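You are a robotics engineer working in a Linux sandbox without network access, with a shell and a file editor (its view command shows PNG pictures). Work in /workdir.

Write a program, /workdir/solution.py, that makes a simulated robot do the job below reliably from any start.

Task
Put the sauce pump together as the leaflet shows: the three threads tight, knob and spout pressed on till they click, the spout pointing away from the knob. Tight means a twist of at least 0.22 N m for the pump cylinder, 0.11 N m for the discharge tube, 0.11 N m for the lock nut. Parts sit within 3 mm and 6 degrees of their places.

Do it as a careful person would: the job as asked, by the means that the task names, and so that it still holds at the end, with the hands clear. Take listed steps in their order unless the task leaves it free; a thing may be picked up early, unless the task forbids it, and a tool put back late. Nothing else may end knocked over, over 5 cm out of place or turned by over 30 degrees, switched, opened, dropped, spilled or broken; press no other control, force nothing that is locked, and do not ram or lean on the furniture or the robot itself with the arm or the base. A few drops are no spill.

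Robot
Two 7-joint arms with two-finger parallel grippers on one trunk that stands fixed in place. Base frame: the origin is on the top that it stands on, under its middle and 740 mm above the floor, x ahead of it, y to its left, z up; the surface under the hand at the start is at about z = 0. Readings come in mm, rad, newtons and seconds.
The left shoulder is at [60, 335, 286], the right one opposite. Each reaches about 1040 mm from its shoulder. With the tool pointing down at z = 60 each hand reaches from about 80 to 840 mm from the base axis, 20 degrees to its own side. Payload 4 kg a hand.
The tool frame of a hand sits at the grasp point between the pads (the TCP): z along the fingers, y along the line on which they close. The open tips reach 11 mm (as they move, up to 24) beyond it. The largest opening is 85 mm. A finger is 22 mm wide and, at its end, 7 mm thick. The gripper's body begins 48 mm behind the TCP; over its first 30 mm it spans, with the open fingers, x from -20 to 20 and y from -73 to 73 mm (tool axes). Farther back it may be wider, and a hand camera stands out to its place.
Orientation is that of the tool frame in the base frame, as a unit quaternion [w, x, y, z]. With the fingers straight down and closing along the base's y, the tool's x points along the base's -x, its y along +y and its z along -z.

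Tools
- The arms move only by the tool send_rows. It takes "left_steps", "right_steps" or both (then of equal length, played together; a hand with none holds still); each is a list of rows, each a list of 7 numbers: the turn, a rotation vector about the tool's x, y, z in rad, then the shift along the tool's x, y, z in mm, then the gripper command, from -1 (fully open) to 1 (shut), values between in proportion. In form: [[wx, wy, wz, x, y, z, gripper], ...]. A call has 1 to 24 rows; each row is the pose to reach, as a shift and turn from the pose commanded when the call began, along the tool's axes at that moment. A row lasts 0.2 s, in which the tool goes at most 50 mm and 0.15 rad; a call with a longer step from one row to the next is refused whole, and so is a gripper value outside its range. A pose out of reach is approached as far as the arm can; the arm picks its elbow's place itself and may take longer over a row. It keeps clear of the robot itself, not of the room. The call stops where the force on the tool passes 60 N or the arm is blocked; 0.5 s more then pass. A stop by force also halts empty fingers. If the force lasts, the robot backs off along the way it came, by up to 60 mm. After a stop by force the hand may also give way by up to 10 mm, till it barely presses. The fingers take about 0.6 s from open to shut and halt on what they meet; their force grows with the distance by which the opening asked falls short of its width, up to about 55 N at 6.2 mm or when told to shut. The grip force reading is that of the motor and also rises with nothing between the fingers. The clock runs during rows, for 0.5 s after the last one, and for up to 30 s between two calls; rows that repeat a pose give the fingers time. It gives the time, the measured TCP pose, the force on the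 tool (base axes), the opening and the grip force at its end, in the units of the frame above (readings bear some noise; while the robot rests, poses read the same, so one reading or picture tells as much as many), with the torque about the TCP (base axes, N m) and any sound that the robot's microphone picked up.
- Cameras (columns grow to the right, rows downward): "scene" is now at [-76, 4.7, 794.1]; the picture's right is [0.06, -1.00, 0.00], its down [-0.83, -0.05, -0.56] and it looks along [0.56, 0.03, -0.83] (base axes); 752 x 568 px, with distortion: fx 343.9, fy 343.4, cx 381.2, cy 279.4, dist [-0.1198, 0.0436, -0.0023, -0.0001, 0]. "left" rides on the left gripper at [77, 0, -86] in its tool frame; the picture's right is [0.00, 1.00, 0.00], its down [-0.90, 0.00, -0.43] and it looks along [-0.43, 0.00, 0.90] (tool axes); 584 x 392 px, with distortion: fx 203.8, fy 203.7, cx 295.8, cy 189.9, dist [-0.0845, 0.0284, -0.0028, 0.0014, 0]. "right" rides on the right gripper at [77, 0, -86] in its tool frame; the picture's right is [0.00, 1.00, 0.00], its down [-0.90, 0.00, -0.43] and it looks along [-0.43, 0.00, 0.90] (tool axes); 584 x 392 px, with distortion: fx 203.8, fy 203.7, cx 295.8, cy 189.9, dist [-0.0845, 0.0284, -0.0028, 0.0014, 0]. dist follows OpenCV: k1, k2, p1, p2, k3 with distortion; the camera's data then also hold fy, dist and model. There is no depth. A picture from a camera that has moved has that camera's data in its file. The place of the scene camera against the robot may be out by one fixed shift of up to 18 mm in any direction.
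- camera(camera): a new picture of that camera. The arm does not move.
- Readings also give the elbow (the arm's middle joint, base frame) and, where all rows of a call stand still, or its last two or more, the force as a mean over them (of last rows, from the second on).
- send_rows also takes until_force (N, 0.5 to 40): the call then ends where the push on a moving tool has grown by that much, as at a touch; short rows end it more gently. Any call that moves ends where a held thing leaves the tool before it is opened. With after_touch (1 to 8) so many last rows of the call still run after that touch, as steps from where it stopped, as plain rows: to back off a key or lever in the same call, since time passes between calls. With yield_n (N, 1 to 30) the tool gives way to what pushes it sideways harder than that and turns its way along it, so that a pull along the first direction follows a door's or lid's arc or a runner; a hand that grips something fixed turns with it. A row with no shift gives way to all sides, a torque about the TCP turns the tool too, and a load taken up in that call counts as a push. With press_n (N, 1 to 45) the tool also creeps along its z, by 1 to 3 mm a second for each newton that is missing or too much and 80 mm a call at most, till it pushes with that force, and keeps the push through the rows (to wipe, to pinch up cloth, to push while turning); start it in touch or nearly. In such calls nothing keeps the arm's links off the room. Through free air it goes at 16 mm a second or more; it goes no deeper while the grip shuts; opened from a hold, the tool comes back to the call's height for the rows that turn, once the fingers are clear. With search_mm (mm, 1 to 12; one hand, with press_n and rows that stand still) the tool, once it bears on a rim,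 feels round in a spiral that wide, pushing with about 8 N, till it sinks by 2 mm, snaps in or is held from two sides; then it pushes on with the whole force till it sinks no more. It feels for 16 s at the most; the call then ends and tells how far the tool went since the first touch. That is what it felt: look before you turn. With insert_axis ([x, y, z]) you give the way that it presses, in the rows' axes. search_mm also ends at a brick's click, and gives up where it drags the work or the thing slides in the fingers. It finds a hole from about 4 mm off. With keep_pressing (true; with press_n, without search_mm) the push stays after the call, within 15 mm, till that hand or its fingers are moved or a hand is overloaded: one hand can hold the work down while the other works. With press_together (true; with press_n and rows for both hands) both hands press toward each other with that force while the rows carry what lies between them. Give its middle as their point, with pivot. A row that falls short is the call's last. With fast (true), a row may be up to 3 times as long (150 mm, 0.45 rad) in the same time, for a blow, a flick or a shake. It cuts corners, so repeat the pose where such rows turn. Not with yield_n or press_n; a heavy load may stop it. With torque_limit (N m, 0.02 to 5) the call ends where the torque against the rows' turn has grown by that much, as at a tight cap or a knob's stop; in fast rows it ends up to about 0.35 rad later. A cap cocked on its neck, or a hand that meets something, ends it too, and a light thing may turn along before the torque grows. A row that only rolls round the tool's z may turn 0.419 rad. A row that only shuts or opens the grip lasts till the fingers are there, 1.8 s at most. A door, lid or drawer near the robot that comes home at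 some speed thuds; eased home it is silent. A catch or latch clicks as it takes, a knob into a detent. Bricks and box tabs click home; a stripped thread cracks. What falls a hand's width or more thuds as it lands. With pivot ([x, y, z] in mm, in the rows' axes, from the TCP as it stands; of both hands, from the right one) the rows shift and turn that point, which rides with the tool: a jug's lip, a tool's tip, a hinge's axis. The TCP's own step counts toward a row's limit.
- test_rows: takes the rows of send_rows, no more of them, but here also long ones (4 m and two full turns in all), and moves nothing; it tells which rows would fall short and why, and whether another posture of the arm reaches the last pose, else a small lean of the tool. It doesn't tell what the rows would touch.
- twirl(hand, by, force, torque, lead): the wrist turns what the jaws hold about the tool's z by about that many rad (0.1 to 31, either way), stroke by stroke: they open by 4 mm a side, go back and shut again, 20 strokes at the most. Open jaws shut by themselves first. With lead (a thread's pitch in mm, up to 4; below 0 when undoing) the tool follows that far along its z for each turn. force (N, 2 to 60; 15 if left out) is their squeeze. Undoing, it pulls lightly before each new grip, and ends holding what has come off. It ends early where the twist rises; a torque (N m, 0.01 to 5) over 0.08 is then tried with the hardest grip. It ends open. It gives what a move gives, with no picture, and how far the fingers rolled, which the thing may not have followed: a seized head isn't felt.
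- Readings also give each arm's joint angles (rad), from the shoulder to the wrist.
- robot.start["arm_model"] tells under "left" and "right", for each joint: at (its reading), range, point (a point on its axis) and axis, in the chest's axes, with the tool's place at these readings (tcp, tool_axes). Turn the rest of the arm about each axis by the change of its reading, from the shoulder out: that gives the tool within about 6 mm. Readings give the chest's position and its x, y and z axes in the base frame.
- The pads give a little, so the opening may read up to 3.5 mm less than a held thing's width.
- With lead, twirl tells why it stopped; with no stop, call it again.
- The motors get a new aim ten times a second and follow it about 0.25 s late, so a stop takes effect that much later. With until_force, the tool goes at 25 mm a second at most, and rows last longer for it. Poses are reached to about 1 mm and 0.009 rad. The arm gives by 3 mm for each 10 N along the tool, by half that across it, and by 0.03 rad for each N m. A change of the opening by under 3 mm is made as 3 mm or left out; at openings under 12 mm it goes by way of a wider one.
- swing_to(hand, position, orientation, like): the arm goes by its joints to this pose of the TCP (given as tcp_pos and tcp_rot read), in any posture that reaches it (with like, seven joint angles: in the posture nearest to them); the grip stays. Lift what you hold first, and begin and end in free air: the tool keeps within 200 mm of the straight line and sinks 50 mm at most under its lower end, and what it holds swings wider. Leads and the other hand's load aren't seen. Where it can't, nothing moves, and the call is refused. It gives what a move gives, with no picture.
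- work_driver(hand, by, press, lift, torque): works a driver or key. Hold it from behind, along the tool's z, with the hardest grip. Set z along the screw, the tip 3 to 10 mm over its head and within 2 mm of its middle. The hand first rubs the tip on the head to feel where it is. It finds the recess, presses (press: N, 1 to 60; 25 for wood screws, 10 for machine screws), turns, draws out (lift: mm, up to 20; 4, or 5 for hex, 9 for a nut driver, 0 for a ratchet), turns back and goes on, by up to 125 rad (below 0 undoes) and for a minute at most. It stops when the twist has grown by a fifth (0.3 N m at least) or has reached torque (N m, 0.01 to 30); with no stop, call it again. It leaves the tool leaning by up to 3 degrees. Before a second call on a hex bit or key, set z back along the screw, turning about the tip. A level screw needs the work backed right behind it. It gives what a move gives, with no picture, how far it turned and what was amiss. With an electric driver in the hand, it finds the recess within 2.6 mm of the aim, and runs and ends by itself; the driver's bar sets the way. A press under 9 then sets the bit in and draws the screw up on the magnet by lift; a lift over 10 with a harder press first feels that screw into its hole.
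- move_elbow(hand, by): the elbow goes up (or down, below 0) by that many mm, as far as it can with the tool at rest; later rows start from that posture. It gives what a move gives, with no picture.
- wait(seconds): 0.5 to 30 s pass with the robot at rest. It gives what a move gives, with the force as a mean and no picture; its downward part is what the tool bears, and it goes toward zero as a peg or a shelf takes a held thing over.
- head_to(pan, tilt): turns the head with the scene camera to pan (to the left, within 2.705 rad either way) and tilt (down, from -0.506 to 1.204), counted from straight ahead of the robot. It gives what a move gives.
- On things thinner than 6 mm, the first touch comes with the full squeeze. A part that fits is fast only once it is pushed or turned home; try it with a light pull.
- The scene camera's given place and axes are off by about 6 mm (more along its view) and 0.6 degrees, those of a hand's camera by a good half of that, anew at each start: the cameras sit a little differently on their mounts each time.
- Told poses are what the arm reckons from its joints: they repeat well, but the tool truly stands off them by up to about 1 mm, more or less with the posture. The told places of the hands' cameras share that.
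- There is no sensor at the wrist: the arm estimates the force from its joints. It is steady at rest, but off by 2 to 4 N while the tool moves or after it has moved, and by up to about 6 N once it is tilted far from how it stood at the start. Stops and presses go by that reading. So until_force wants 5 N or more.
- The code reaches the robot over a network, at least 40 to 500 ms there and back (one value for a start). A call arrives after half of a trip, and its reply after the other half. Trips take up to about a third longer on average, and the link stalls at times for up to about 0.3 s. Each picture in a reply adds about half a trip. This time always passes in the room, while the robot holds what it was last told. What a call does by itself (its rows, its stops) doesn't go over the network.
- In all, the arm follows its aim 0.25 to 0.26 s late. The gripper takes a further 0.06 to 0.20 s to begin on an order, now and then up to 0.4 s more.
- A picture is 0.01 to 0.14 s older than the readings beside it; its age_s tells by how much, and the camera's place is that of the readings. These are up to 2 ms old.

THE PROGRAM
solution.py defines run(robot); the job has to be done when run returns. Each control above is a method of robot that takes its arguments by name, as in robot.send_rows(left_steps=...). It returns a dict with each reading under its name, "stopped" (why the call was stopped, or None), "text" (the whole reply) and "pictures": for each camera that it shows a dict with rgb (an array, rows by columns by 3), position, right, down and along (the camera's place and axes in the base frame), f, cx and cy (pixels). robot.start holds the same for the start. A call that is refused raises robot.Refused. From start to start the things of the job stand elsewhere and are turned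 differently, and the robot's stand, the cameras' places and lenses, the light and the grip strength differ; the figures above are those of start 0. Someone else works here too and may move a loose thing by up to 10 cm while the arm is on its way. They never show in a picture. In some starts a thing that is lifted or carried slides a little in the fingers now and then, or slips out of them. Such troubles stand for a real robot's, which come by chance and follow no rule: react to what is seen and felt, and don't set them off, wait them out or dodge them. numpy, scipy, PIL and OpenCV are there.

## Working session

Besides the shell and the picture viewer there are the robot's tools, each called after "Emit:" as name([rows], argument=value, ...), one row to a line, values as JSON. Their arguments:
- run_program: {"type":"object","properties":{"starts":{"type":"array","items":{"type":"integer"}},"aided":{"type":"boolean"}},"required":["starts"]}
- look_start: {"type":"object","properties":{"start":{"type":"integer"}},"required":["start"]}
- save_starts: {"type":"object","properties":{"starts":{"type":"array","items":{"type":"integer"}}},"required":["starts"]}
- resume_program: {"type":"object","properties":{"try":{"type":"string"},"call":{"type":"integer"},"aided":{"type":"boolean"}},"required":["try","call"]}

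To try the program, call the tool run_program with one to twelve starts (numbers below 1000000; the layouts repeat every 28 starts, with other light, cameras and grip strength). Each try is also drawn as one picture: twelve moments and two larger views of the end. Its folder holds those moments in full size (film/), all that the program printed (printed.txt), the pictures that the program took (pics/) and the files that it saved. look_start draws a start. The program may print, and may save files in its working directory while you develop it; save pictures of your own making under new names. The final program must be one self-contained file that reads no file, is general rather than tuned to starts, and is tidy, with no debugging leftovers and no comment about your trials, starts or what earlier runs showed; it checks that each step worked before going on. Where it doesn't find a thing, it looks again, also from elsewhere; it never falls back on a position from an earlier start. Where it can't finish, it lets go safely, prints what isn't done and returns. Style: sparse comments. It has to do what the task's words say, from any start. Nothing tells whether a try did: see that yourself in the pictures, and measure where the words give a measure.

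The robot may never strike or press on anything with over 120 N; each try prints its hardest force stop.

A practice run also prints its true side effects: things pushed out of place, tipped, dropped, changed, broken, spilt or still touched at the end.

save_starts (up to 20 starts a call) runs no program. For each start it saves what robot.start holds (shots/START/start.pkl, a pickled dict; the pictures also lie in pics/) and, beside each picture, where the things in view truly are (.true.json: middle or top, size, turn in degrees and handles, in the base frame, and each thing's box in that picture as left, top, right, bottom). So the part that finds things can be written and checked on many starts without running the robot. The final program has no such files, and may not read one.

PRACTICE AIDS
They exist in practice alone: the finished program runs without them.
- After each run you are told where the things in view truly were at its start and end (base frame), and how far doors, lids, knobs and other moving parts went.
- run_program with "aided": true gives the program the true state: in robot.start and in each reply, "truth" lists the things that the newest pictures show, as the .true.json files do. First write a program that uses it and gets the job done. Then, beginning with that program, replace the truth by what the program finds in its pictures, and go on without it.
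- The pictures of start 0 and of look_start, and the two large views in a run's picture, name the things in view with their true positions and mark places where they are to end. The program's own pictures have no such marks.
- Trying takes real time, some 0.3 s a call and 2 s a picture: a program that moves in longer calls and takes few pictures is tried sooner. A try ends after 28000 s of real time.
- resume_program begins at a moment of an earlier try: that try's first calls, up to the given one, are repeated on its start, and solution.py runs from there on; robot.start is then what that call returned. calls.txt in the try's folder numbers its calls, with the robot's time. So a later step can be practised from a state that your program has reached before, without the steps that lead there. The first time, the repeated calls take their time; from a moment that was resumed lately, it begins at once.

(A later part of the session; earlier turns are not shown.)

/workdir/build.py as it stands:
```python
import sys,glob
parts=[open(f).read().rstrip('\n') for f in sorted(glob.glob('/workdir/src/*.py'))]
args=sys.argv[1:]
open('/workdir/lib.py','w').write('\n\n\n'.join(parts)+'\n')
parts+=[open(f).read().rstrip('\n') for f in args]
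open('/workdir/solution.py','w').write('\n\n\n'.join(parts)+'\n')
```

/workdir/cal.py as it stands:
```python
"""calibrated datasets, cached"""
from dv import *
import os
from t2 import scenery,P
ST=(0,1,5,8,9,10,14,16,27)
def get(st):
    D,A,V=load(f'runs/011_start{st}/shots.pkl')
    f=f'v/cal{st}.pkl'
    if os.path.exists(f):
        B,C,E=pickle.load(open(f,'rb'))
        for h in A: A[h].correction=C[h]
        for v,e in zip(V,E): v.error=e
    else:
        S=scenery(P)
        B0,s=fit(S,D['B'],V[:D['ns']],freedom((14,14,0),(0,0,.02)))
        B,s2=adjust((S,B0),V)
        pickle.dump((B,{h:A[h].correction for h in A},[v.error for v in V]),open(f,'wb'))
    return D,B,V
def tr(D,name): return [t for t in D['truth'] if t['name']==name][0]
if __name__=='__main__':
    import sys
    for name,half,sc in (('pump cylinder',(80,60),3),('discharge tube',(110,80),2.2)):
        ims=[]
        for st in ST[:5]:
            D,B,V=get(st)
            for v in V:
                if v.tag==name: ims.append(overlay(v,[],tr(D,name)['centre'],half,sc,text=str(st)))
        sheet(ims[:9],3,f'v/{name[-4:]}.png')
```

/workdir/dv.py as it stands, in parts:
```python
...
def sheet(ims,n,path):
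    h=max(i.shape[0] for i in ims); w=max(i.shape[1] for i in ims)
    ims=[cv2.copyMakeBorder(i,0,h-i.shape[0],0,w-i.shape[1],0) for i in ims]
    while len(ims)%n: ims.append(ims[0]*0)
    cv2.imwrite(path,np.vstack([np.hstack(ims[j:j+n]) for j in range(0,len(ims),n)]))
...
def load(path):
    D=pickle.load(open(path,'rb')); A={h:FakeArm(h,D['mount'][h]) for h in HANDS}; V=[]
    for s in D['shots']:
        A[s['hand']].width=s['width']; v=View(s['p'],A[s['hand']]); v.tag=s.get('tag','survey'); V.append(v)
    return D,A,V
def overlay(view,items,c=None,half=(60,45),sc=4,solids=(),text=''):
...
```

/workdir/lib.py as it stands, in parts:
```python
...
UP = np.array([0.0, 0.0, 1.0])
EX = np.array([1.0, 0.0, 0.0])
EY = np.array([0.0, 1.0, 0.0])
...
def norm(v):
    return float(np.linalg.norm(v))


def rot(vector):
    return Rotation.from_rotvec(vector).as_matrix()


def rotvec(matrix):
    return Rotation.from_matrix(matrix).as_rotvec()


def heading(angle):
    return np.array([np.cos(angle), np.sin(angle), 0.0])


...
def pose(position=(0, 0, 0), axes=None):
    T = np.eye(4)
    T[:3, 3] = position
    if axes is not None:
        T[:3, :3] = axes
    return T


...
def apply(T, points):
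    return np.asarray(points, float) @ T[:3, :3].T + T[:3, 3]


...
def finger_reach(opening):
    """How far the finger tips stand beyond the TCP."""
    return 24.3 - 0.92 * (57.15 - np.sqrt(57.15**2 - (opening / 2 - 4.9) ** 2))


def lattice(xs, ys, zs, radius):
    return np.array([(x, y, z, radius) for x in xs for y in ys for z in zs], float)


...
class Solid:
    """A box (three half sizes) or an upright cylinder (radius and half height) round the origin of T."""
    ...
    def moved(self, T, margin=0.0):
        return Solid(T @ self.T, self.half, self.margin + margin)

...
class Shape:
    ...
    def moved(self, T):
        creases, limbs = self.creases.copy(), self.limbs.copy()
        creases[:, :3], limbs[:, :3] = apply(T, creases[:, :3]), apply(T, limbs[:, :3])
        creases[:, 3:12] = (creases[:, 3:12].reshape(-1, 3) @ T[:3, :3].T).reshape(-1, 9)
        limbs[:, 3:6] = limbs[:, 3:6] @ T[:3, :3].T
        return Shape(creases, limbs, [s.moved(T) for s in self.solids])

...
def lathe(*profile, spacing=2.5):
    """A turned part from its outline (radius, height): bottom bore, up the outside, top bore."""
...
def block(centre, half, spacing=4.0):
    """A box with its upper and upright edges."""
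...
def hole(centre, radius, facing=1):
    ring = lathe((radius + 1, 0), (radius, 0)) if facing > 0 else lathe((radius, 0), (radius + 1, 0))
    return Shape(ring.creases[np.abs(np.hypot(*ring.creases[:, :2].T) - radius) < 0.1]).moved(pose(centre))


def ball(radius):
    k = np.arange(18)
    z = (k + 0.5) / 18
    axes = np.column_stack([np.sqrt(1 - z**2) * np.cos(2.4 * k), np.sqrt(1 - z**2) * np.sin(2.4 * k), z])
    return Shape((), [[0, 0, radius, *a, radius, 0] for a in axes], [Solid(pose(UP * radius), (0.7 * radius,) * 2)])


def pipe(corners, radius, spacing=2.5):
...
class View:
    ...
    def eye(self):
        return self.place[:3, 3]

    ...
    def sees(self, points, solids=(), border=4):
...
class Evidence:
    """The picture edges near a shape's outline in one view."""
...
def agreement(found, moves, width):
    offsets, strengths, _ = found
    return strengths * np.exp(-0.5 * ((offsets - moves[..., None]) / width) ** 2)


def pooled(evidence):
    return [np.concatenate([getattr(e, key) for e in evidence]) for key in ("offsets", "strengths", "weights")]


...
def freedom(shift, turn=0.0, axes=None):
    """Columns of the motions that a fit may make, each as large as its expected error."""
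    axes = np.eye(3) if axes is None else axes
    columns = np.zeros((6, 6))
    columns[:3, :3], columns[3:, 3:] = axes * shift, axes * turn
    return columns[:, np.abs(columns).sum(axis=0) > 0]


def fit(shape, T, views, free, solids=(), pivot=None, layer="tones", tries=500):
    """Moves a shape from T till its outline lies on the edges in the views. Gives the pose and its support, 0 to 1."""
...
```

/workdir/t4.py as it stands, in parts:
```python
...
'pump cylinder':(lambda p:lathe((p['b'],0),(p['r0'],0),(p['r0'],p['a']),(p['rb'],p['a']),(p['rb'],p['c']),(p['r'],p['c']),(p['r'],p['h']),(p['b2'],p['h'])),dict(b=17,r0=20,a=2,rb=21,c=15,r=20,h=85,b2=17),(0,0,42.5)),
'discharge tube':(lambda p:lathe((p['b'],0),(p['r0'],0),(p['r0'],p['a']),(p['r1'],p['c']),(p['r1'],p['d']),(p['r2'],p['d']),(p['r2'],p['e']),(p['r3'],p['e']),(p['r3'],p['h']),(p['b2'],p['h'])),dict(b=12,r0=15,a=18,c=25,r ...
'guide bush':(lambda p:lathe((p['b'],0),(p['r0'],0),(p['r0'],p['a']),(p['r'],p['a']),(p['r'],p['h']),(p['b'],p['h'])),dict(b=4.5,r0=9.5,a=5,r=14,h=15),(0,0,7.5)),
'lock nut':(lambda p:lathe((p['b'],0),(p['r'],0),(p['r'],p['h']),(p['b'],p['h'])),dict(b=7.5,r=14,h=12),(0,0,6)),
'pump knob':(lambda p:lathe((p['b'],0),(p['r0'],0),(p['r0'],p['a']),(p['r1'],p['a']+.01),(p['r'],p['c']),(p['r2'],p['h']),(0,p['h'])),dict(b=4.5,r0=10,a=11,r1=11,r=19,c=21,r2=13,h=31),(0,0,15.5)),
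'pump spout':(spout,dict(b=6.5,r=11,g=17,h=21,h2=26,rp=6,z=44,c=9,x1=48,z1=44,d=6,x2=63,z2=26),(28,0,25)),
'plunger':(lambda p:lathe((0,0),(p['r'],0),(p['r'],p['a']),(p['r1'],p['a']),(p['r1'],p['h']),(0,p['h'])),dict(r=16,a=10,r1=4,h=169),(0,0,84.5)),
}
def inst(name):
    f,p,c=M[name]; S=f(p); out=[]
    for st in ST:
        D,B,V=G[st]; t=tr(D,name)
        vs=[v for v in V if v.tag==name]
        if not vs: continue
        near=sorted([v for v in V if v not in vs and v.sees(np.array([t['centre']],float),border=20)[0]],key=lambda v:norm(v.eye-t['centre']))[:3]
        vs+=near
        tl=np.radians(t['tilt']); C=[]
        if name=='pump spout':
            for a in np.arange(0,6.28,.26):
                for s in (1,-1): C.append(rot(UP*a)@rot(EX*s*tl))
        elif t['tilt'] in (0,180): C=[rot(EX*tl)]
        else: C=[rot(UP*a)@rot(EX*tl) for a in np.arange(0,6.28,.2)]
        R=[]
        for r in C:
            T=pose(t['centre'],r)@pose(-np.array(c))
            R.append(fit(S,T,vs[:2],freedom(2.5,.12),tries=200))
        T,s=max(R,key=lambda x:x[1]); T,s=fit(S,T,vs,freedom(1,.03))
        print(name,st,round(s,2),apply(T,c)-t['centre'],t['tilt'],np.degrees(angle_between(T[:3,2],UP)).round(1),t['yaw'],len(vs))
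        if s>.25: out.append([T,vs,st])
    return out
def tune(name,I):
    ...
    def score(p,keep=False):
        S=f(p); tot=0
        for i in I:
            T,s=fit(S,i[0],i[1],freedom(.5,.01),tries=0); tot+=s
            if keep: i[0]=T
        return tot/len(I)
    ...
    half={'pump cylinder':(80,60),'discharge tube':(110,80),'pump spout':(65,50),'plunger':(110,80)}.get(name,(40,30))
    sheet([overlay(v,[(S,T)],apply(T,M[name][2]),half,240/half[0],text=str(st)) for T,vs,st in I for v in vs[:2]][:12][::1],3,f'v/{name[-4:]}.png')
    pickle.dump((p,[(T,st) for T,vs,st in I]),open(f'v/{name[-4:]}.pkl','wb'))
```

View /workdir/v/tube.png

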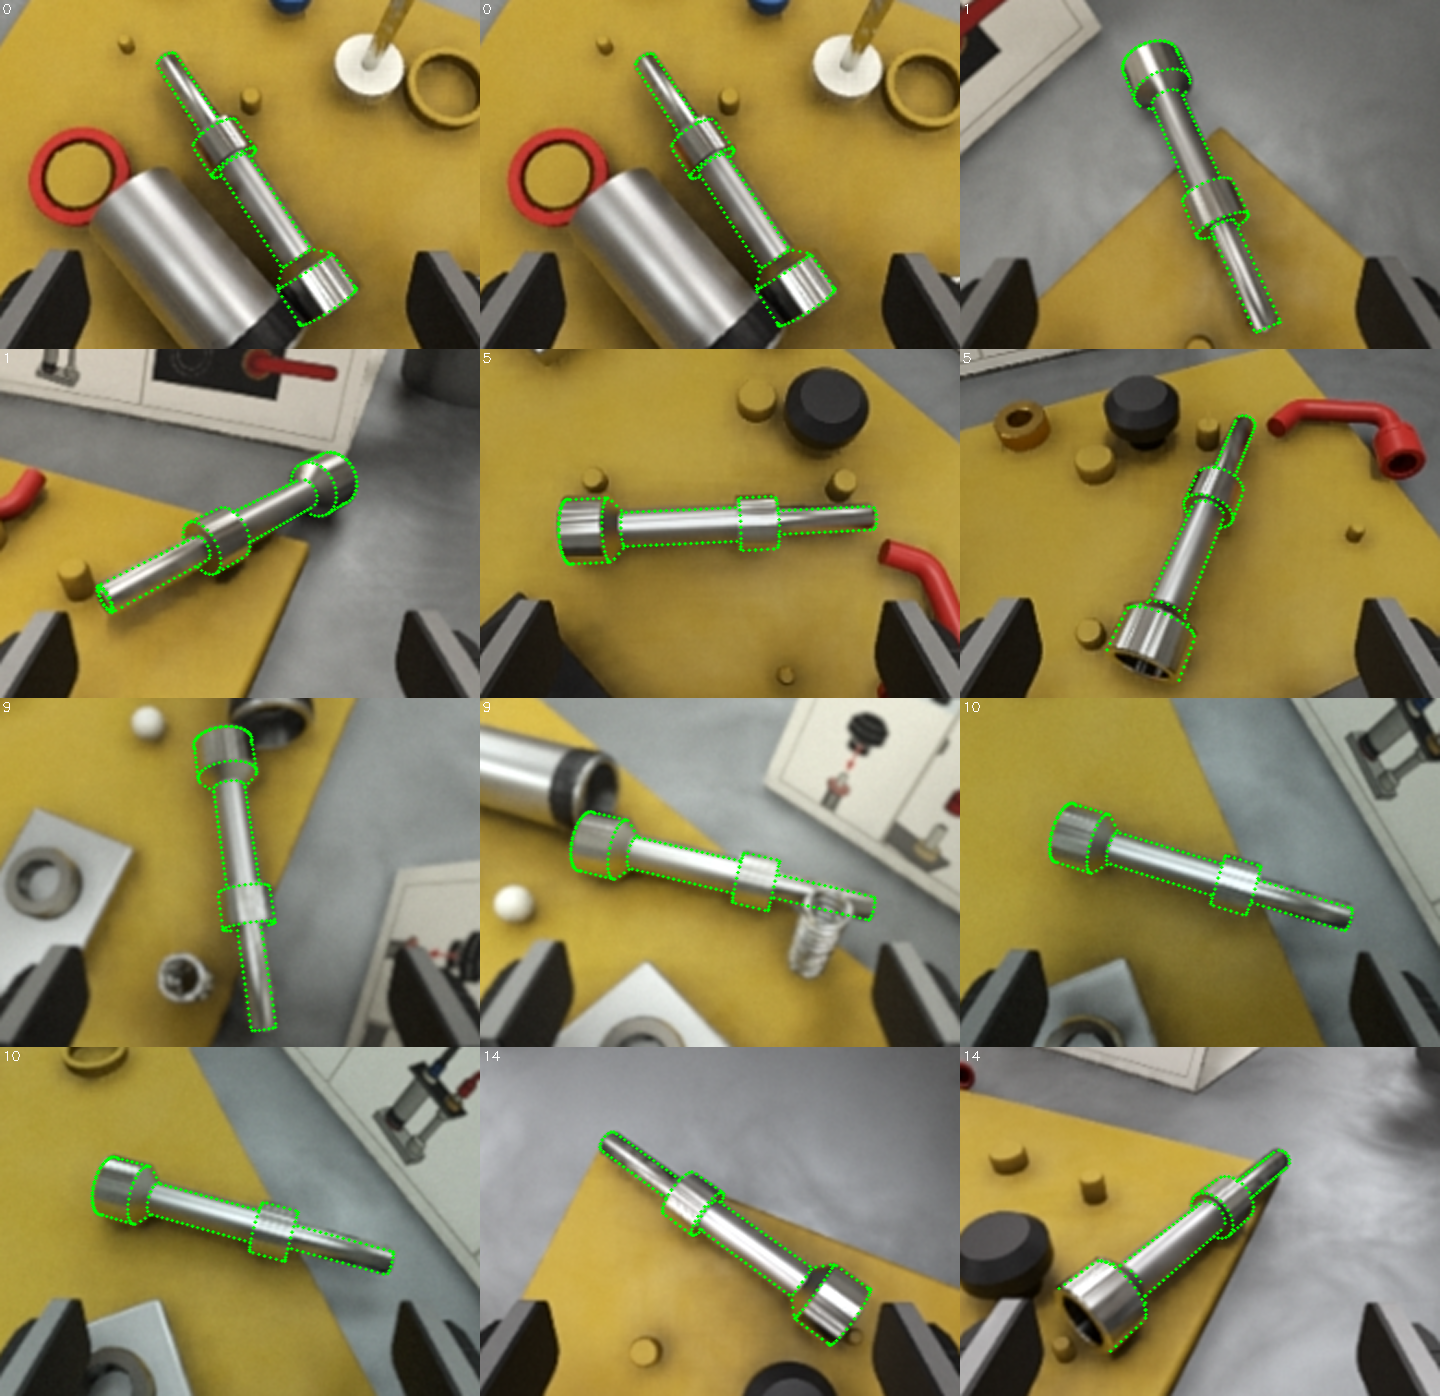

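View /workdir/v/nger.png

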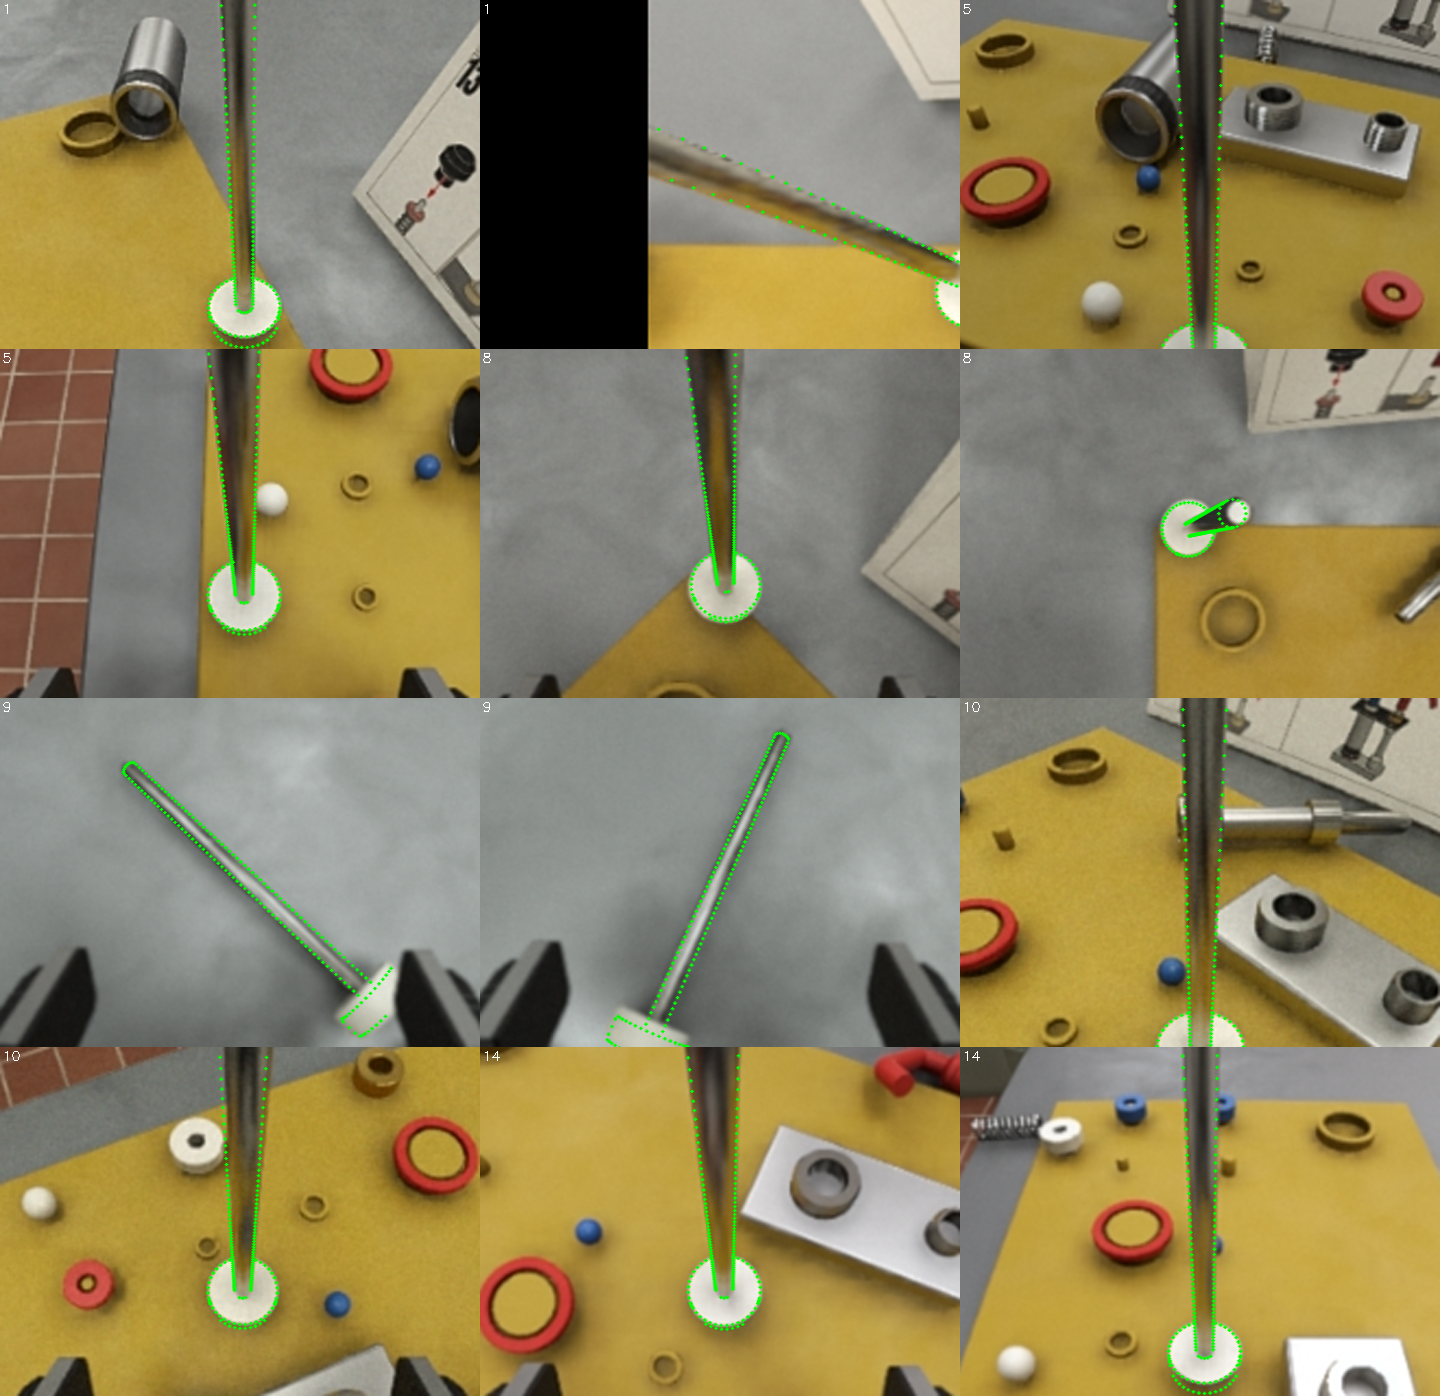

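```bash
cd /workdir && cat > t5.py <<'EOF'
from cal import *
import sys,time
np.set_printoptions(suppress=True,precision=2,linewidth=200)
G={st:get(st) for st in ST}
def at(S,u,v): return S.moved(pose((u,v,0)))
def peg(p): return at(lathe((p['r'],12),(p['r'],p['z']),(0,p['z'])),p['u'],p['v'])
def ring(p): return at(lathe((p['r'],12),(p['r'],p['z']),(p['b'],p['z'])),p['u'],p['v'])
def tor(p): return at(lathe((p['b'],p['z']-p['h']),(p['r'],p['z']-p['h']),(p['r'],p['z']),(p['b'],p['z'])),p['u'],p['v'])
M=dict(
board=(lambda p:block((p['u'],p['v'],6),(p['a'],p['b'],6),12),dict(u=0,v=-44.5,a=290,b=140)),
body=(lambda p:block((p['u'],p['v'],12+p['h']/2),(p['a'],p['b'],p['h']/2)),dict(u=0,v=0,a=56,b=27,h=12)),
big=(lambda p:at(lathe((p['r'],24),(p['r'],p['z']),(p['b'],p['z'])),p['u'],p['v']),dict(u=-24,v=0,r=15.5,b=10,z=38)),
small=(lambda p:at(lathe((p['r'],24),(p['r'],p['z']),(p['b'],p['z'])),p['u'],p['v']),dict(u=39,v=0,r=10,b=8,z=37)),
plate=(lambda p:block((p['u'],p['v'],p['z']-2.5),(p['a'],p['b'],2.5)),dict(u=204.5,v=-134.7,z=26,a=60,b=28)),
h1=(lambda p:hole((p['u'],p['v'],26),p['r']),dict(u=180.5,v=-134.7,r=10.5)),
h2=(lambda p:hole((p['u'],p['v'],26),p['r']),dict(u=244.5,v=-134.7,r=7.5)),
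seal=(tor,dict(u=-130.4,v=-104.7,b=17,r=22.5,z=25,h=5)),
washer=(tor,dict(u=59.6,v=-104.7,b=5,r=12,z=26,h=5)),
c1=(tor,dict(u=-258.4,v=-119.7,b=5,r=11.3,z=27,h=10)),
c2=(tor,dict(u=-258.4,v=-54.7,b=5,r=11.3,z=27,h=10)),
p1=(peg,dict(u=250,v=-49,r=3,z=20)),p2=(peg,dict(u=123,v=-49,r=5,z=22)),p3=(peg,dict(u=208,v=32,r=5.5,z=24)),p4=(peg,dict(u=151,v=36,r=10,z=22)),
p5=(peg,dict(u=-200,v=-119,r=3,z=20)),p6=(peg,dict(u=-195,v=-50,r=4.5,z=22)),
r1=(ring,dict(u=-2,v=-104,r=6.5,b=4,z=15)),r2=(ring,dict(u=-61,v=-104,r=7.5,b=5,z=15)),r3=(ring,dict(u=-242,v=38,r=20,b=16.5,z=20)))
def tune(name):
    f,p=M[name]; p=dict(p); c=(p['u'],p['v'],20)
    I=[(B,sorted([v for v in V if v.sees(apply(B,[c]),border=10)[0]],key=lambda v:norm(v.eye-apply(B,c)))[:4] if name!='board' else V[:10]) for D,B,V in G.values()]
    def score(p,w):
        S=f(p); E=[Evidence(S,B,v,1.0) for B,vs in I for v in vs]; F=pooled([e for e in E if len(e.points)>5])
        return agreement(F,np.zeros(len(F[2])),w).max(1)@F[2]/F[2].sum()
    for d,w in ((1.6,1.2),(.8,1),(.8,.8),(.4,.7),(.2,.7)):
        best=score(p,w)
        for k in p:
            for sg in (1,-1):
                ok=False
                while 1:
                    q=dict(p); q[k]+=sg*d; s=score(q,w)
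                    if s>best+1e-4: p,best,ok=q,s,True
                    else: break
                if ok: break
    print(name,round(best,3),{k:round(v,1) for k,v in p.items()},flush=True)
    return p
if __name__=='__main__':
    R={n:tune(n) for n in M}
    pickle.dump(R,open('v/scen.pkl','wb'))
    S=sum([M[n][0](R[n]) for n in M][1:],M['board'][0](R['board']))
    D,B,V=G[8]
    sheet([overlay(v,[(S,B)],sc=1.2) for v in (V[1],V[3],V[5],V[9])]+[overlay(v,[(S,B)],B[:3,3]+UP*25,(88,58),4) for v in V if v.tag=='body'],2,'v/a.png')
EOF
time python3 t5.py
```

```text
board 0.644 {'u': -0.2, 'v': -44.5, 'a': 289.6, 'b': 139.6}
body 0.62 {'u': -0.2, 'v': 0.8, 'a': 56, 'b': 27, 'h': 12.8}
big 0.546 {'u': -24, 'v': 0.6, 'r': 15.1, 'b': 9.4, 'z': 38.4}
small 0.503 {'u': 38.2, 'v': 0, 'r': 8.8, 'b': 8.6, 'z': 36.4}
plate 0.709 {'u': 205.1, 'v': -134.9, 'z': 26, 'a': 60, 'b': 28}
h1 0.631 {'u': 180.9, 'v': -134.7, 'r': 10.3}
h2 0.643 {'u': 243.1, 'v': -134.9, 'r': 7.1}
seal 0.719 {'u': -130.4, 'v': -104.7, 'b': 16.8, 'r': 22.5, 'z': 25, 'h': 3.4}
washer 0.67 {'u': 59.8, 'v': -104.7, 'b': 4.6, 'r': 11.8, 'z': 25.8, 'h': 3.6}
c1 0.694 {'u': -258.6, 'v': -119.7, 'b': 4.4, 'r': 11.3, 'z': 27.2, 'h': 8.8}
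c2 0.699 {'u': -258.8, 'v': -54.5, 'b': 4.2, 'r': 11.3, 'z': 27, 'h': 8.8}
p1 0.449 {'u': 250.2, 'v': -49.8, 'r': 3, 'z': 20.6}
p2 0.432 {'u': 125.2, 'v': -49.8, 'r': 5.2, 'z': 20.8}
p3 0.491 {'u': 210.0, 'v': 30.6, 'r': 5.1, 'z': 26.8}
p4 0.519 {'u': 150.2, 'v': 35.8, 'r': 9.0, 'z': 22.6}
p5 0.423 {'u': -200.8, 'v': -120.0, 'r': 3, 'z': 20.8}
p6 0.437 {'u': -195.6, 'v': -49.6, 'r': 4.5, 'z': 25.0}
r1 0.581 {'u': -0.2, 'v': -105.6, 'r': 4.9, 'b': 5.6, 'z': 13.4}
r2 0.634 {'u': -60.0, 'v': -104.8, 'r': 5.9, 'b': 6.6, 'z': 13.4}
r3 0.568 {'u': -240.0, 'v': 35.6, 'r': 16.6, 'b': 16.5, 'z': 21.6}
real	0m46.771s
user	0m45.802s
sys	0m0.743s
```

View /workdir/v/a.png

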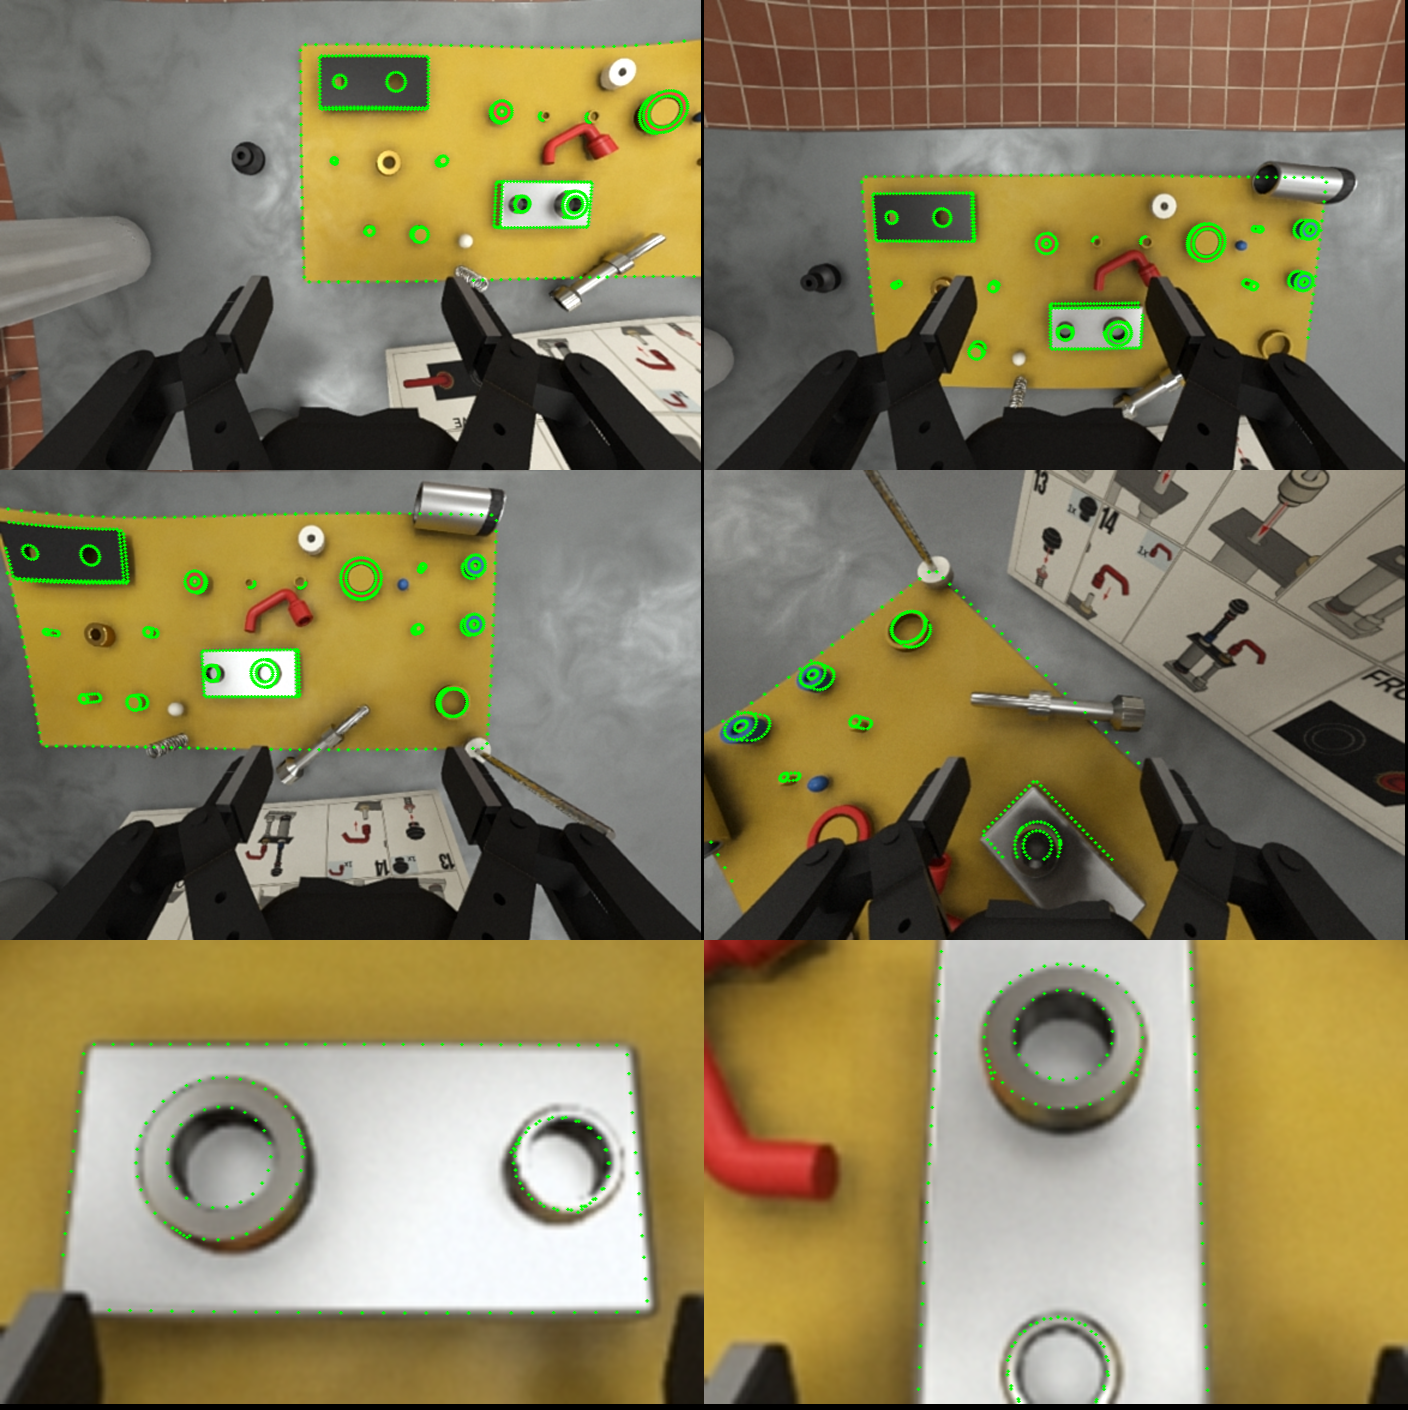

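```bash
cd /workdir && cat > t2.py <<'EOF'
from dv import *
def at(S,u,v,z=0): return S.moved(pose((u,v,z)))
def ringp(b,r,h): return lathe((b,0),(r,0),(r,h),(b,h))
def scenery(P=None):
    S=block((0,-45,6),(290,140,6),12)+block((0,0,18.2),(56.3,27.3,6.2))
    S+=at(lathe((15.3,24),(15.3,38),(9.5,38)),-24,0)+at(lathe((10.3,24),(10.3,36),(8,36)),38,0)
    S+=at(block((0,0,2.5),(60,28,2.5))+hole((-24,0,5),10.3)+hole((38,0,5),7.1),205,-135,21)
    S+=at(ringp(16.8,22.5,5),-130,-105,20)+at(ringp(4.6,11.9,5),60,-105,21)+at(ringp(4.4,11.3,10),-258.3,-120,17)+at(ringp(4.4,11.3,10),-258.3,-55,17)
    return S
P=None
EOF
rm v/cal*.pkl; python3 - <<'EOF'
import re
s=open('/workdir/t4.py').read()
s=s.replace("T,s=fit(S,i[0],i[1],freedom(.5,.01),tries=0); tot+=s","T,s=fit(S,i[0],i[1],i[3],tries=0); tot+=s")
s=s.replace("        if s>.25: out.append([T,vs,st])","""        fr=freedom(.5,.01)
        if t['tilt']==0:
            T=pose((*T[:2,3],t['foot_top_z'][0]+B[2,3])); fr=freedom((.5,.5,0))
        if s>.25: out.append([T,vs,st,fr])""")
s=s.replace("for T,vs,st in I","for T,vs,st,_ in I").replace("r=16,a=10","r=16,a=14").replace("b=4.5,r0=10,a=11,r1=11,r=19,c=21","b=4.5,r0=10.8,a=10,r1=11,r=19,c=24")
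s=s.replace("dict(b=12,r0=15,a=18,c=25,r1=7.5,d=78,r2=10.5,e=94,r3=6,h=135,b2=4)","dict(b=12,r0=14.5,a=18,c=24,r1=7.5,d=75,r2=11.7,e=91,r3=5.5,h=135,b2=4)")
s=s.replace("dict(b=6.5,r=11,g=17,h=21,h2=26,rp=6,z=44,c=9,x1=48,z1=44,d=6,x2=63,z2=26)","dict(b=6.5,r=11,g=16.2,h=20,h2=24.3,rp=6,z=42,c=7.5,x1=45,z1=43,d=7.3,x2=62,z2=25)")
s=s.replace("        print(name,st,","        if 0: print(name,st,")
open('/workdir/t4.py','w').write(s)
EOF
python3 -c "
from cal import *
np.set_printoptions(suppress=True,precision=2,linewidth=200)
for st in ST:
    D,B,V=get(st); print(st,B[2,3].round(2),[(a.correction[:3,3],np.degrees(rotvec(a.correction[:3,:3]))) for a in {v.arm.name:v.arm for v in V}.values()])
"
(OMP_NUM_THREADS=1 timeout 560 python3 t4.py 'pump cylinder' 'discharge tube' 'guide bush' > v/o1.txt 2>&1 &) ; OMP_NUM_THREADS=1 timeout 560 python3 t4.py 'pump spout' 'lock nut' 'pump knob' plunger > v/o2.txt 2>&1; sleep 5; cat v/o1.txt v/o2.txt
```

```text
0 0.32 [(array([-0.85, -0.75, -2.62]), array([ 0.56, -0.13, -0.18])), (array([0.81, 0.99, 4.03]), array([-0.28,  0.12, -0.47]))]
1 -0.28 [(array([1.2 , 0.81, 6.2 ]), array([-0.04, -0.13,  0.25])), (array([ 2.55,  3.95, -0.09]), array([-0.19,  0.27,  0.36]))]
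5 -0.51 [(array([2.45, 0.31, 4.47]), array([0.15, 0.35, 0.03])), (array([-3.17,  1.52,  1.01]), array([-0.07,  0.15, -0.  ]))]
8 -0.31 [(array([-0.61, -2.46,  1.19]), array([ 0.22, -0.06, -0.21])), (array([ 0.69, -2.76, -0.08]), array([ 0.72, -0.3 , -0.09]))]
9 -0.66 [(array([-1.52, -2.71,  1.41]), array([-0.41, -0.22,  0.05])), (array([ 2.71,  1.43, -2.73]), array([-0.22, -0.2 , -0.38]))]
10 -0.57 [(array([ 0.83,  1.3 , -3.77]), array([-0.25,  0.14,  0.12])), (array([ 2.13, -0.97, -1.74]), array([-0.08, -0.18, -0.11]))]
14 -1.0 [(array([ 2.84, -0.65,  4.76]), array([ 0.19,  0.07, -0.22])), (array([-1.62, -2.79, -5.22]), array([-0.04,  0.05, -0.25]))]
16 -0.34 [(array([ 3.  ,  1.2 , -0.24]), array([-0.25, -0.13, -0.12])), (array([ 0.69, -1.13,  1.57]), array([ 0.03, -0.19,  0.26]))]
27 -0.78 [(array([ 0.57, -0.56, -0.84]), array([0.35, 0.11, 0.21])), (array([ 1.28, -2.82, -0.96]), array([-0.29, -0.15, -0.11]))]
pump cylinder 0.587 {'b': 16.4, 'r0': 19.2, 'a': 2.4, 'rb': 20.6, 'c': 15.4, 'r': 20.4, 'h': 84.3, 'b2': 16.3}
discharge tube 0.42 {'b': 10.1, 'r0': 14.5, 'a': 17.4, 'c': 24, 'r1': 7.5, 'd': 74.2, 'r2': 11.7, 'e': 90.6, 'r3': 5.7, 'h': 135.2, 'b2': 3.7}
guide bush 0.662 {'b': 4.1, 'r0': 8.3, 'a': 6.1, 'r': 14, 'h': 15.2}
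pump spout 0.63 {'b': 10.6, 'r': 10.6, 'g': 15.0, 'h': 20.2, 'h2': 24.3, 'rp': 5.8, 'z': 42, 'c': 7.5, 'x1': 45, 'z1': 42.6, 'd': 7.3, 'x2': 62, 'z2': 24.8}
lock nut 0.612 {'b': 6.9, 'r': 13.4, 'h': 11.9}
pump knob 0.605 {'b': 4.5, 'r0': 10.4, 'a': 12.3, 'r1': 10.8, 'r': 18.8, 'c': 25.0, 'r2': 13.2, 'h': 31.4}
plunger 0.535 {'r': 16.2, 'a': 14.7, 'r1': 3.8, 'h': 167.7}
```

```bash
cd /workdir && cat > src/g_parts.py <<'EOF'
BOARD_TOP, BODY_TOP = 12.0, 24.0
BOARD_MIDDLE, BOARD_HALF = np.array([0.0, -45.0]), np.array([290.0, 140.0])
BIG_PORT, SMALL_PORT = -24.0, 38.0
PEGS = [(250, -50, 3, 21), (125, -50, 5.2, 21), (210, 30, 5.2, 27), (150, 35, 9.2, 23), (-200, -120, 3, 21),
        (-195, -50, 4.6, 25), (0, -105, 6.5, 15), (-60, -105, 7.5, 15), (-240, 35, 20, 22), (-130, -105, 16, 25),
        (60, -105, 4, 25), (-258.3, -120, 4, 25), (-258.3, -55, 4, 25), (181, -135, 9.5, 25), (243, -135, 6.5, 25)]


def ring(bore, radius, height):
    return lathe((bore, 0), (radius, 0), (radius, height), (bore, height))


BOARD = block((*BOARD_MIDDLE, BOARD_TOP / 2), (*BOARD_HALF, BOARD_TOP / 2), 12)
BODY = (block((0, 0, 18.2), (56.3, 27.3, 6.2))
        + lathe((15.3, BODY_TOP), (15.3, 38), (9.5, 38)).moved(pose((BIG_PORT, 0, 0)))
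        + lathe((10.3, BODY_TOP), (10.3, 36), (8, 36)).moved(pose((SMALL_PORT, 0, 0))))
LEAFLET_LEAN = 0.47


def grasp(centre, width, depth, pitch=0.0, side=1, azimuth=0.0):
    """The tool in a part's frame: leaning by pitch from the part's top, the tips `depth` past the centre."""
    z = -np.cos(pitch) * UP - np.sin(pitch) * heading(azimuth)
    y = side * heading(azimuth + np.pi / 2)
    return pose(centre + z * (depth - finger_reach(width)), np.column_stack([np.cross(y, z), y, z]))


class Part:
    """A part of the pump. Its frame stands on the middle of its lower end, as it is mounted.

    grips: height, radius and tip depths of each place that the fingers can take; the first one serves to mount it.
    tilts: the angles of its axis at which it can rest.
    """

    def __init__(self, name, shape, colour, grips, tilts=(0,), leans=(0,), home=None, squeeze=7.0, layer="tones"):
        self.name, self.shape, self.colour, self.grips = name, shape, colour, grips
        self.tilts, self.leans, self.home = np.radians(tilts), np.radians(leans), home
        self.squeeze, self.layer = squeeze, layer
        self.round, self.T, self.mounted = True, None, False
        self.skin = skin(shape.solids)
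        self.middle = (self.skin.min(axis=0) + self.skin.max(axis=0)) / 2
        self.size = np.linalg.norm(self.skin - self.middle, axis=1).max()
        self.height = self.skin[:, 2].max()

    @property
    def centre(self):
        return apply(self.T, self.middle)

    def solids(self, T=None):
        return [s.moved(self.T if T is None else T) for s in self.shape.solids]

    def grasps(self, mounting):
        """Each way to hold it: the tool's pose in its frame, the width held and a cost."""
        pitches = self.leans if mounting else np.radians(np.arange(0, 181, 15))
        return [(grasp(z * UP, 2 * radius, depth, pitch, side), 2 * radius, 0.5 * k + 0.4 * j + 2.0 * pitch * mounting)
                for k, (z, radius, depths) in enumerate(self.grips[:1] if mounting else self.grips)
                for j, depth in enumerate(depths) for pitch in pitches for side in (1, -1)]

    def rests(self):
        return [rot(EY * tilt) for tilt in self.tilts]


class Ball(Part):
    def __init__(self, name, radius, colour):
        super().__init__(name, ball(radius), colour, [(radius, radius, (4.0, 2.0))], leans=(0, 20, 40), squeeze=3.0)
        self.shape.solids = [Solid(pose(UP * radius), (0, 0), radius)]
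        self.middle, self.size, self.height = UP * radius, radius, 2 * radius
        self.skin = self.middle + radius * np.vstack([np.eye(3), -np.eye(3)])


class Plate(Part):
    def __init__(self):
        shape = block((0, 0, 2.5), (60, 28, 2.5))
        for u, radius in ((BIG_PORT, 10.3), (SMALL_PORT, 7.1)):
            shape += hole((u, 0, 5), radius)
        super().__init__("bridge plate", shape, "black", [], home=(205, -135, 21))
        self.round = False

    def grasps(self, mounting):
        return [(grasp(np.array([u, 0, 2.5]), 56, depth, pitch, side), 56.0, 0.1 * abs(u - 20) + 0.2 * (7 - depth) + 2 * abs(pitch))
                for u in (20, 30) for depth in (7, 1.5) for pitch in (0, 0.3, -0.3) for side in (1, -1)]


class Spout(Part):
    def __init__(self):
        shape = lathe((6.4, 0), (10.8, 0), (10.8, 15.3), (10.8, 20.2), (6.3, 24.3)) + pipe(
            [(0, 0, 24.3), (0, 0, 34.5), (2.3, 0, 39.8), (7.5, 0, 42), (45, 0, 42.6), (51.6, 0, 39.7), (62, 0, 24.8)], 5.9)
        super().__init__("spout", shape, "red", [])
        self.round = False

    def grasps(self, mounting):
        ways = [(grasp(z * UP, 21.6, depth, pitch, side, azimuth), 21.6, 1.5 * abs(pitch - 0.8) + 0.1 * (9 - depth))
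                for z in (10,) for depth in (9, 6) for pitch in np.radians((30, 40, 50, 60, 70, 80, 90))
                for azimuth in (np.pi / 2, -np.pi / 2) for side in (1, -1)]
        if mounting:
            return ways
        along = pose((26, 0, 42.3), rot(EY * np.pi / 2))
        return ways + [(along @ grasp(np.zeros(3), 11.8, depth, pitch, side, azimuth), 11.8, 0.5)
                       for depth in (6, 3.5) for pitch in np.radians((45, 70, 90, 110, 135))
                       for azimuth in (np.pi / 2, -np.pi / 2) for side in (1, -1)]

    def rests(self):
        return [rot(EX * np.radians(tilt)) for tilt in (102, -102)]


def skin(solids):
    """Points spread over the outside of the solids."""
    points = []
    for s in solids:
        spans = [np.linspace(-h, h, 2 + int(h / 6)) for h in s.half]
        if len(spans) == 2:
            angles = np.linspace(0, 2 * np.pi, 4 * (2 + int(s.half[0] / 10)), endpoint=False)
            local = [s.half[0] * heading(a) + z * UP for a in angles for z in spans[1]]
        else:
            local = lattice(*spans, 0)[:, :3]
        points.append(apply(s.T, local))
    return np.vstack(points)


def kit():
    """The parts in the leaflet's order."""
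    cylinder = lathe((16.5, 0), (19.6, 0), (19.6, 2.4), (20.7, 2.4), (20.7, 15.4), (20.3, 15.4), (20.3, 84.6), (16.5, 84.6))
    tube = lathe((11.3, 0), (14.6, 0), (14.6, 17.5), (7.5, 24), (7.5, 74.5), (11.7, 74.5), (11.7, 90.5), (5.7, 90.5),
                 (5.7, 135), (3.7, 135))
    plunger = lathe((0, 0), (16.1, 0), (16.1, 14.5), (3.9, 14.5), (3.9, 168.5), (0, 168.5))
    bush = lathe((4.2, 0), (9.2, 0), (9.2, 5.2), (14, 5.2), (14, 15), (4.2, 15))
    knob = lathe((4.5, 0), (10.5, 0), (10.5, 12), (18.8, 24.7), (13.2, 31.2), (0, 31.2))
    collars = [Part(f"{which} collar", ring(4.4, 11.3, 10), "blue", [(5, 11.3, (4, 2))], (0, 90), (0, 15, 30),
                    home=(-258.3, v, 17), squeeze=4.0) for which, v in (("first", -55), ("second", -120))]
    return [
        Ball("white ball", 8.0, "white"),
        Ball("blue ball", 6.5, "blue"),
        Part("seal", ring(16.8, 22.5, 5), "red", [(2.5, 22.5, (3.5, 1))], leans=(0, 15), home=(-130, -105, 20), squeeze=1.5),
        Part("cylinder", cylinder, "steel", [(68, 20.3, (10, 14)), (50, 20.3, (12, 8))], (0, 90, 180)),
        Part("discharge tube", tube, "steel", [(82.5, 11.7, (7.5, 5)), (60, 7.5, (8, 5)), (112, 5.7, (7, 4))], (0, 92.3)),
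        Part("plunger", plunger, "steel", [(150, 3.9, (10,)), (60, 3.9, (7, 4)), (90, 3.9, (6, 3))], (0, 94.5)),
        Plate(),
        Part("lock nut", ring(6.9, 13.6, 12), "brass", [(6, 13.6, (4.5, 2.5))], (0, 90)),
        Part("guide bush", bush, "white", [(10.1, 14, (4, 2))], (0, 90, 180), (0, 15, 30), squeeze=4.0),
        *collars,
        Part("spring", ring(7, 9, 50), "wire", [(36, 9, (7, 4)), (25, 9, (7, 4)), (14, 9, (7, 4))], (0, 90), squeeze=3.0,
             layer="grain"),
        Part("washer", ring(4.6, 11.9, 5), "red", [(2.5, 11.9, (3.5, 1))], leans=(0, 15, 30), home=(60, -105, 21), squeeze=4.0),
        Part("knob", knob, "black", [(24.7, 18.8, (9, 5)), (6, 10.5, (4,))], (0, 70, 180)),
        Spout()]
EOF
python3 build.py && python3 - <<'EOF'
import sys; sys.path.insert(0,'/workdir')
from lib import *
import pickle
K=kit()
for p in K: print(p.name,len(p.skin),p.middle.round(1),round(p.size,1),len(p.grasps(True)),len(p.grasps(False)),len(p.shape.solids))
s=pickle.load(open('/workdir/shots/0/start.pkl','rb'))
print(s['arm_model']['left']['range'])
print(s['text'][-1500:])
EOF
cat runs/011_start0/calls.txt | head -5; ls runs/011_start0
```

```text
white ball 6 [0. 0. 8.] 8.0 12 52 1
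blue ball 6 [0.  0.  6.5] 6.5 12 52 1
seal 32 [0.  0.  2.5] 22.6 8 52 1
cylinder 184 [ 0.   0.  42.3] 46.9 4 104 3
discharge tube 216 [ 0.   0.  67.5] 69.1 4 156 7
plunger 148 [ 0.   0.  84.2] 85.8 2 130 2
bridge plate 144 [0.  0.  2.5] 66.3 24 24 1
lock nut 36 [0. 0. 6.] 14.9 4 52 1
guide bush 40 [0.  0.  7.5] 15.9 12 52 2
first collar 24 [0. 0. 5.] 12.4 12 52 1
second collar 24 [0. 0. 5.] 12.4 12 52 1
spring 48 [ 0.  0. 25.] 26.6 4 156 1
washer 24 [0.  0.  2.5] 12.2 12 52 1
knob 156 [ 0.   0.  15.6] 20.4 4 78 6
spout 220 [28.   0.  24.2] 45.8 56 96 10
[[-3.05433, 3.05433], [-2.19911, 2.19911], [-3.05433, 3.05433], [0.03491, 2.53073], [-3.05433, 3.05433], [-2.04204, 2.04204], [-3.05433, 3.05433]]
clock: 0.0
left_tcp_pos: [436.2, 144.1, 305.3]
left_tcp_rot: [0.0, 0.0, 1.0, 0.0]
left_wrist_force: [0.0, 0.0, 0.0]
left_torque: [0.0, 0.0, 0.0]
left_grip_width: 85.2
left_gripper_force: 0.0
left_joint angles: [-0.068, 0.367, -0.747, 1.518, 0.251, 1.356, 2.442]
left_elbow: [204.8, 347.0, 679.9]
right_tcp_pos: [503.6, -205.8, 250.9]
right_tcp_rot: [0.0, 0.003, 1.0, 0.0]
right_wrist_force: [0.0, 0.0, 0.0]
right_torque: [0.0, 0.0, 0.0]
right_grip_width: 85.2
right_gripper_force: 0.0
right_joint angles: [-0.291, 0.571, -0.923, 1.504, 0.464, 1.297, 2.454]
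right_elbow: [271.2, -402.0, 643.0]
chest position: [-0.1, 0.0, 285.8]
chest axes: [[1.0, 0.0004, 0.0], [-0.0004, 1.0, 0.0], [0.0, 0.0, 1.0]]
head pan, tilt: [0.056, 0.981]
1 1.4 s send_rows
2 7.0 s send_rows
3 12.6 s send_rows
4 18.2 s send_rows
5 20.2 s send_rows
calls.txt
film
film.png
pics
printed.txt
shots.pkl
solution.py
```

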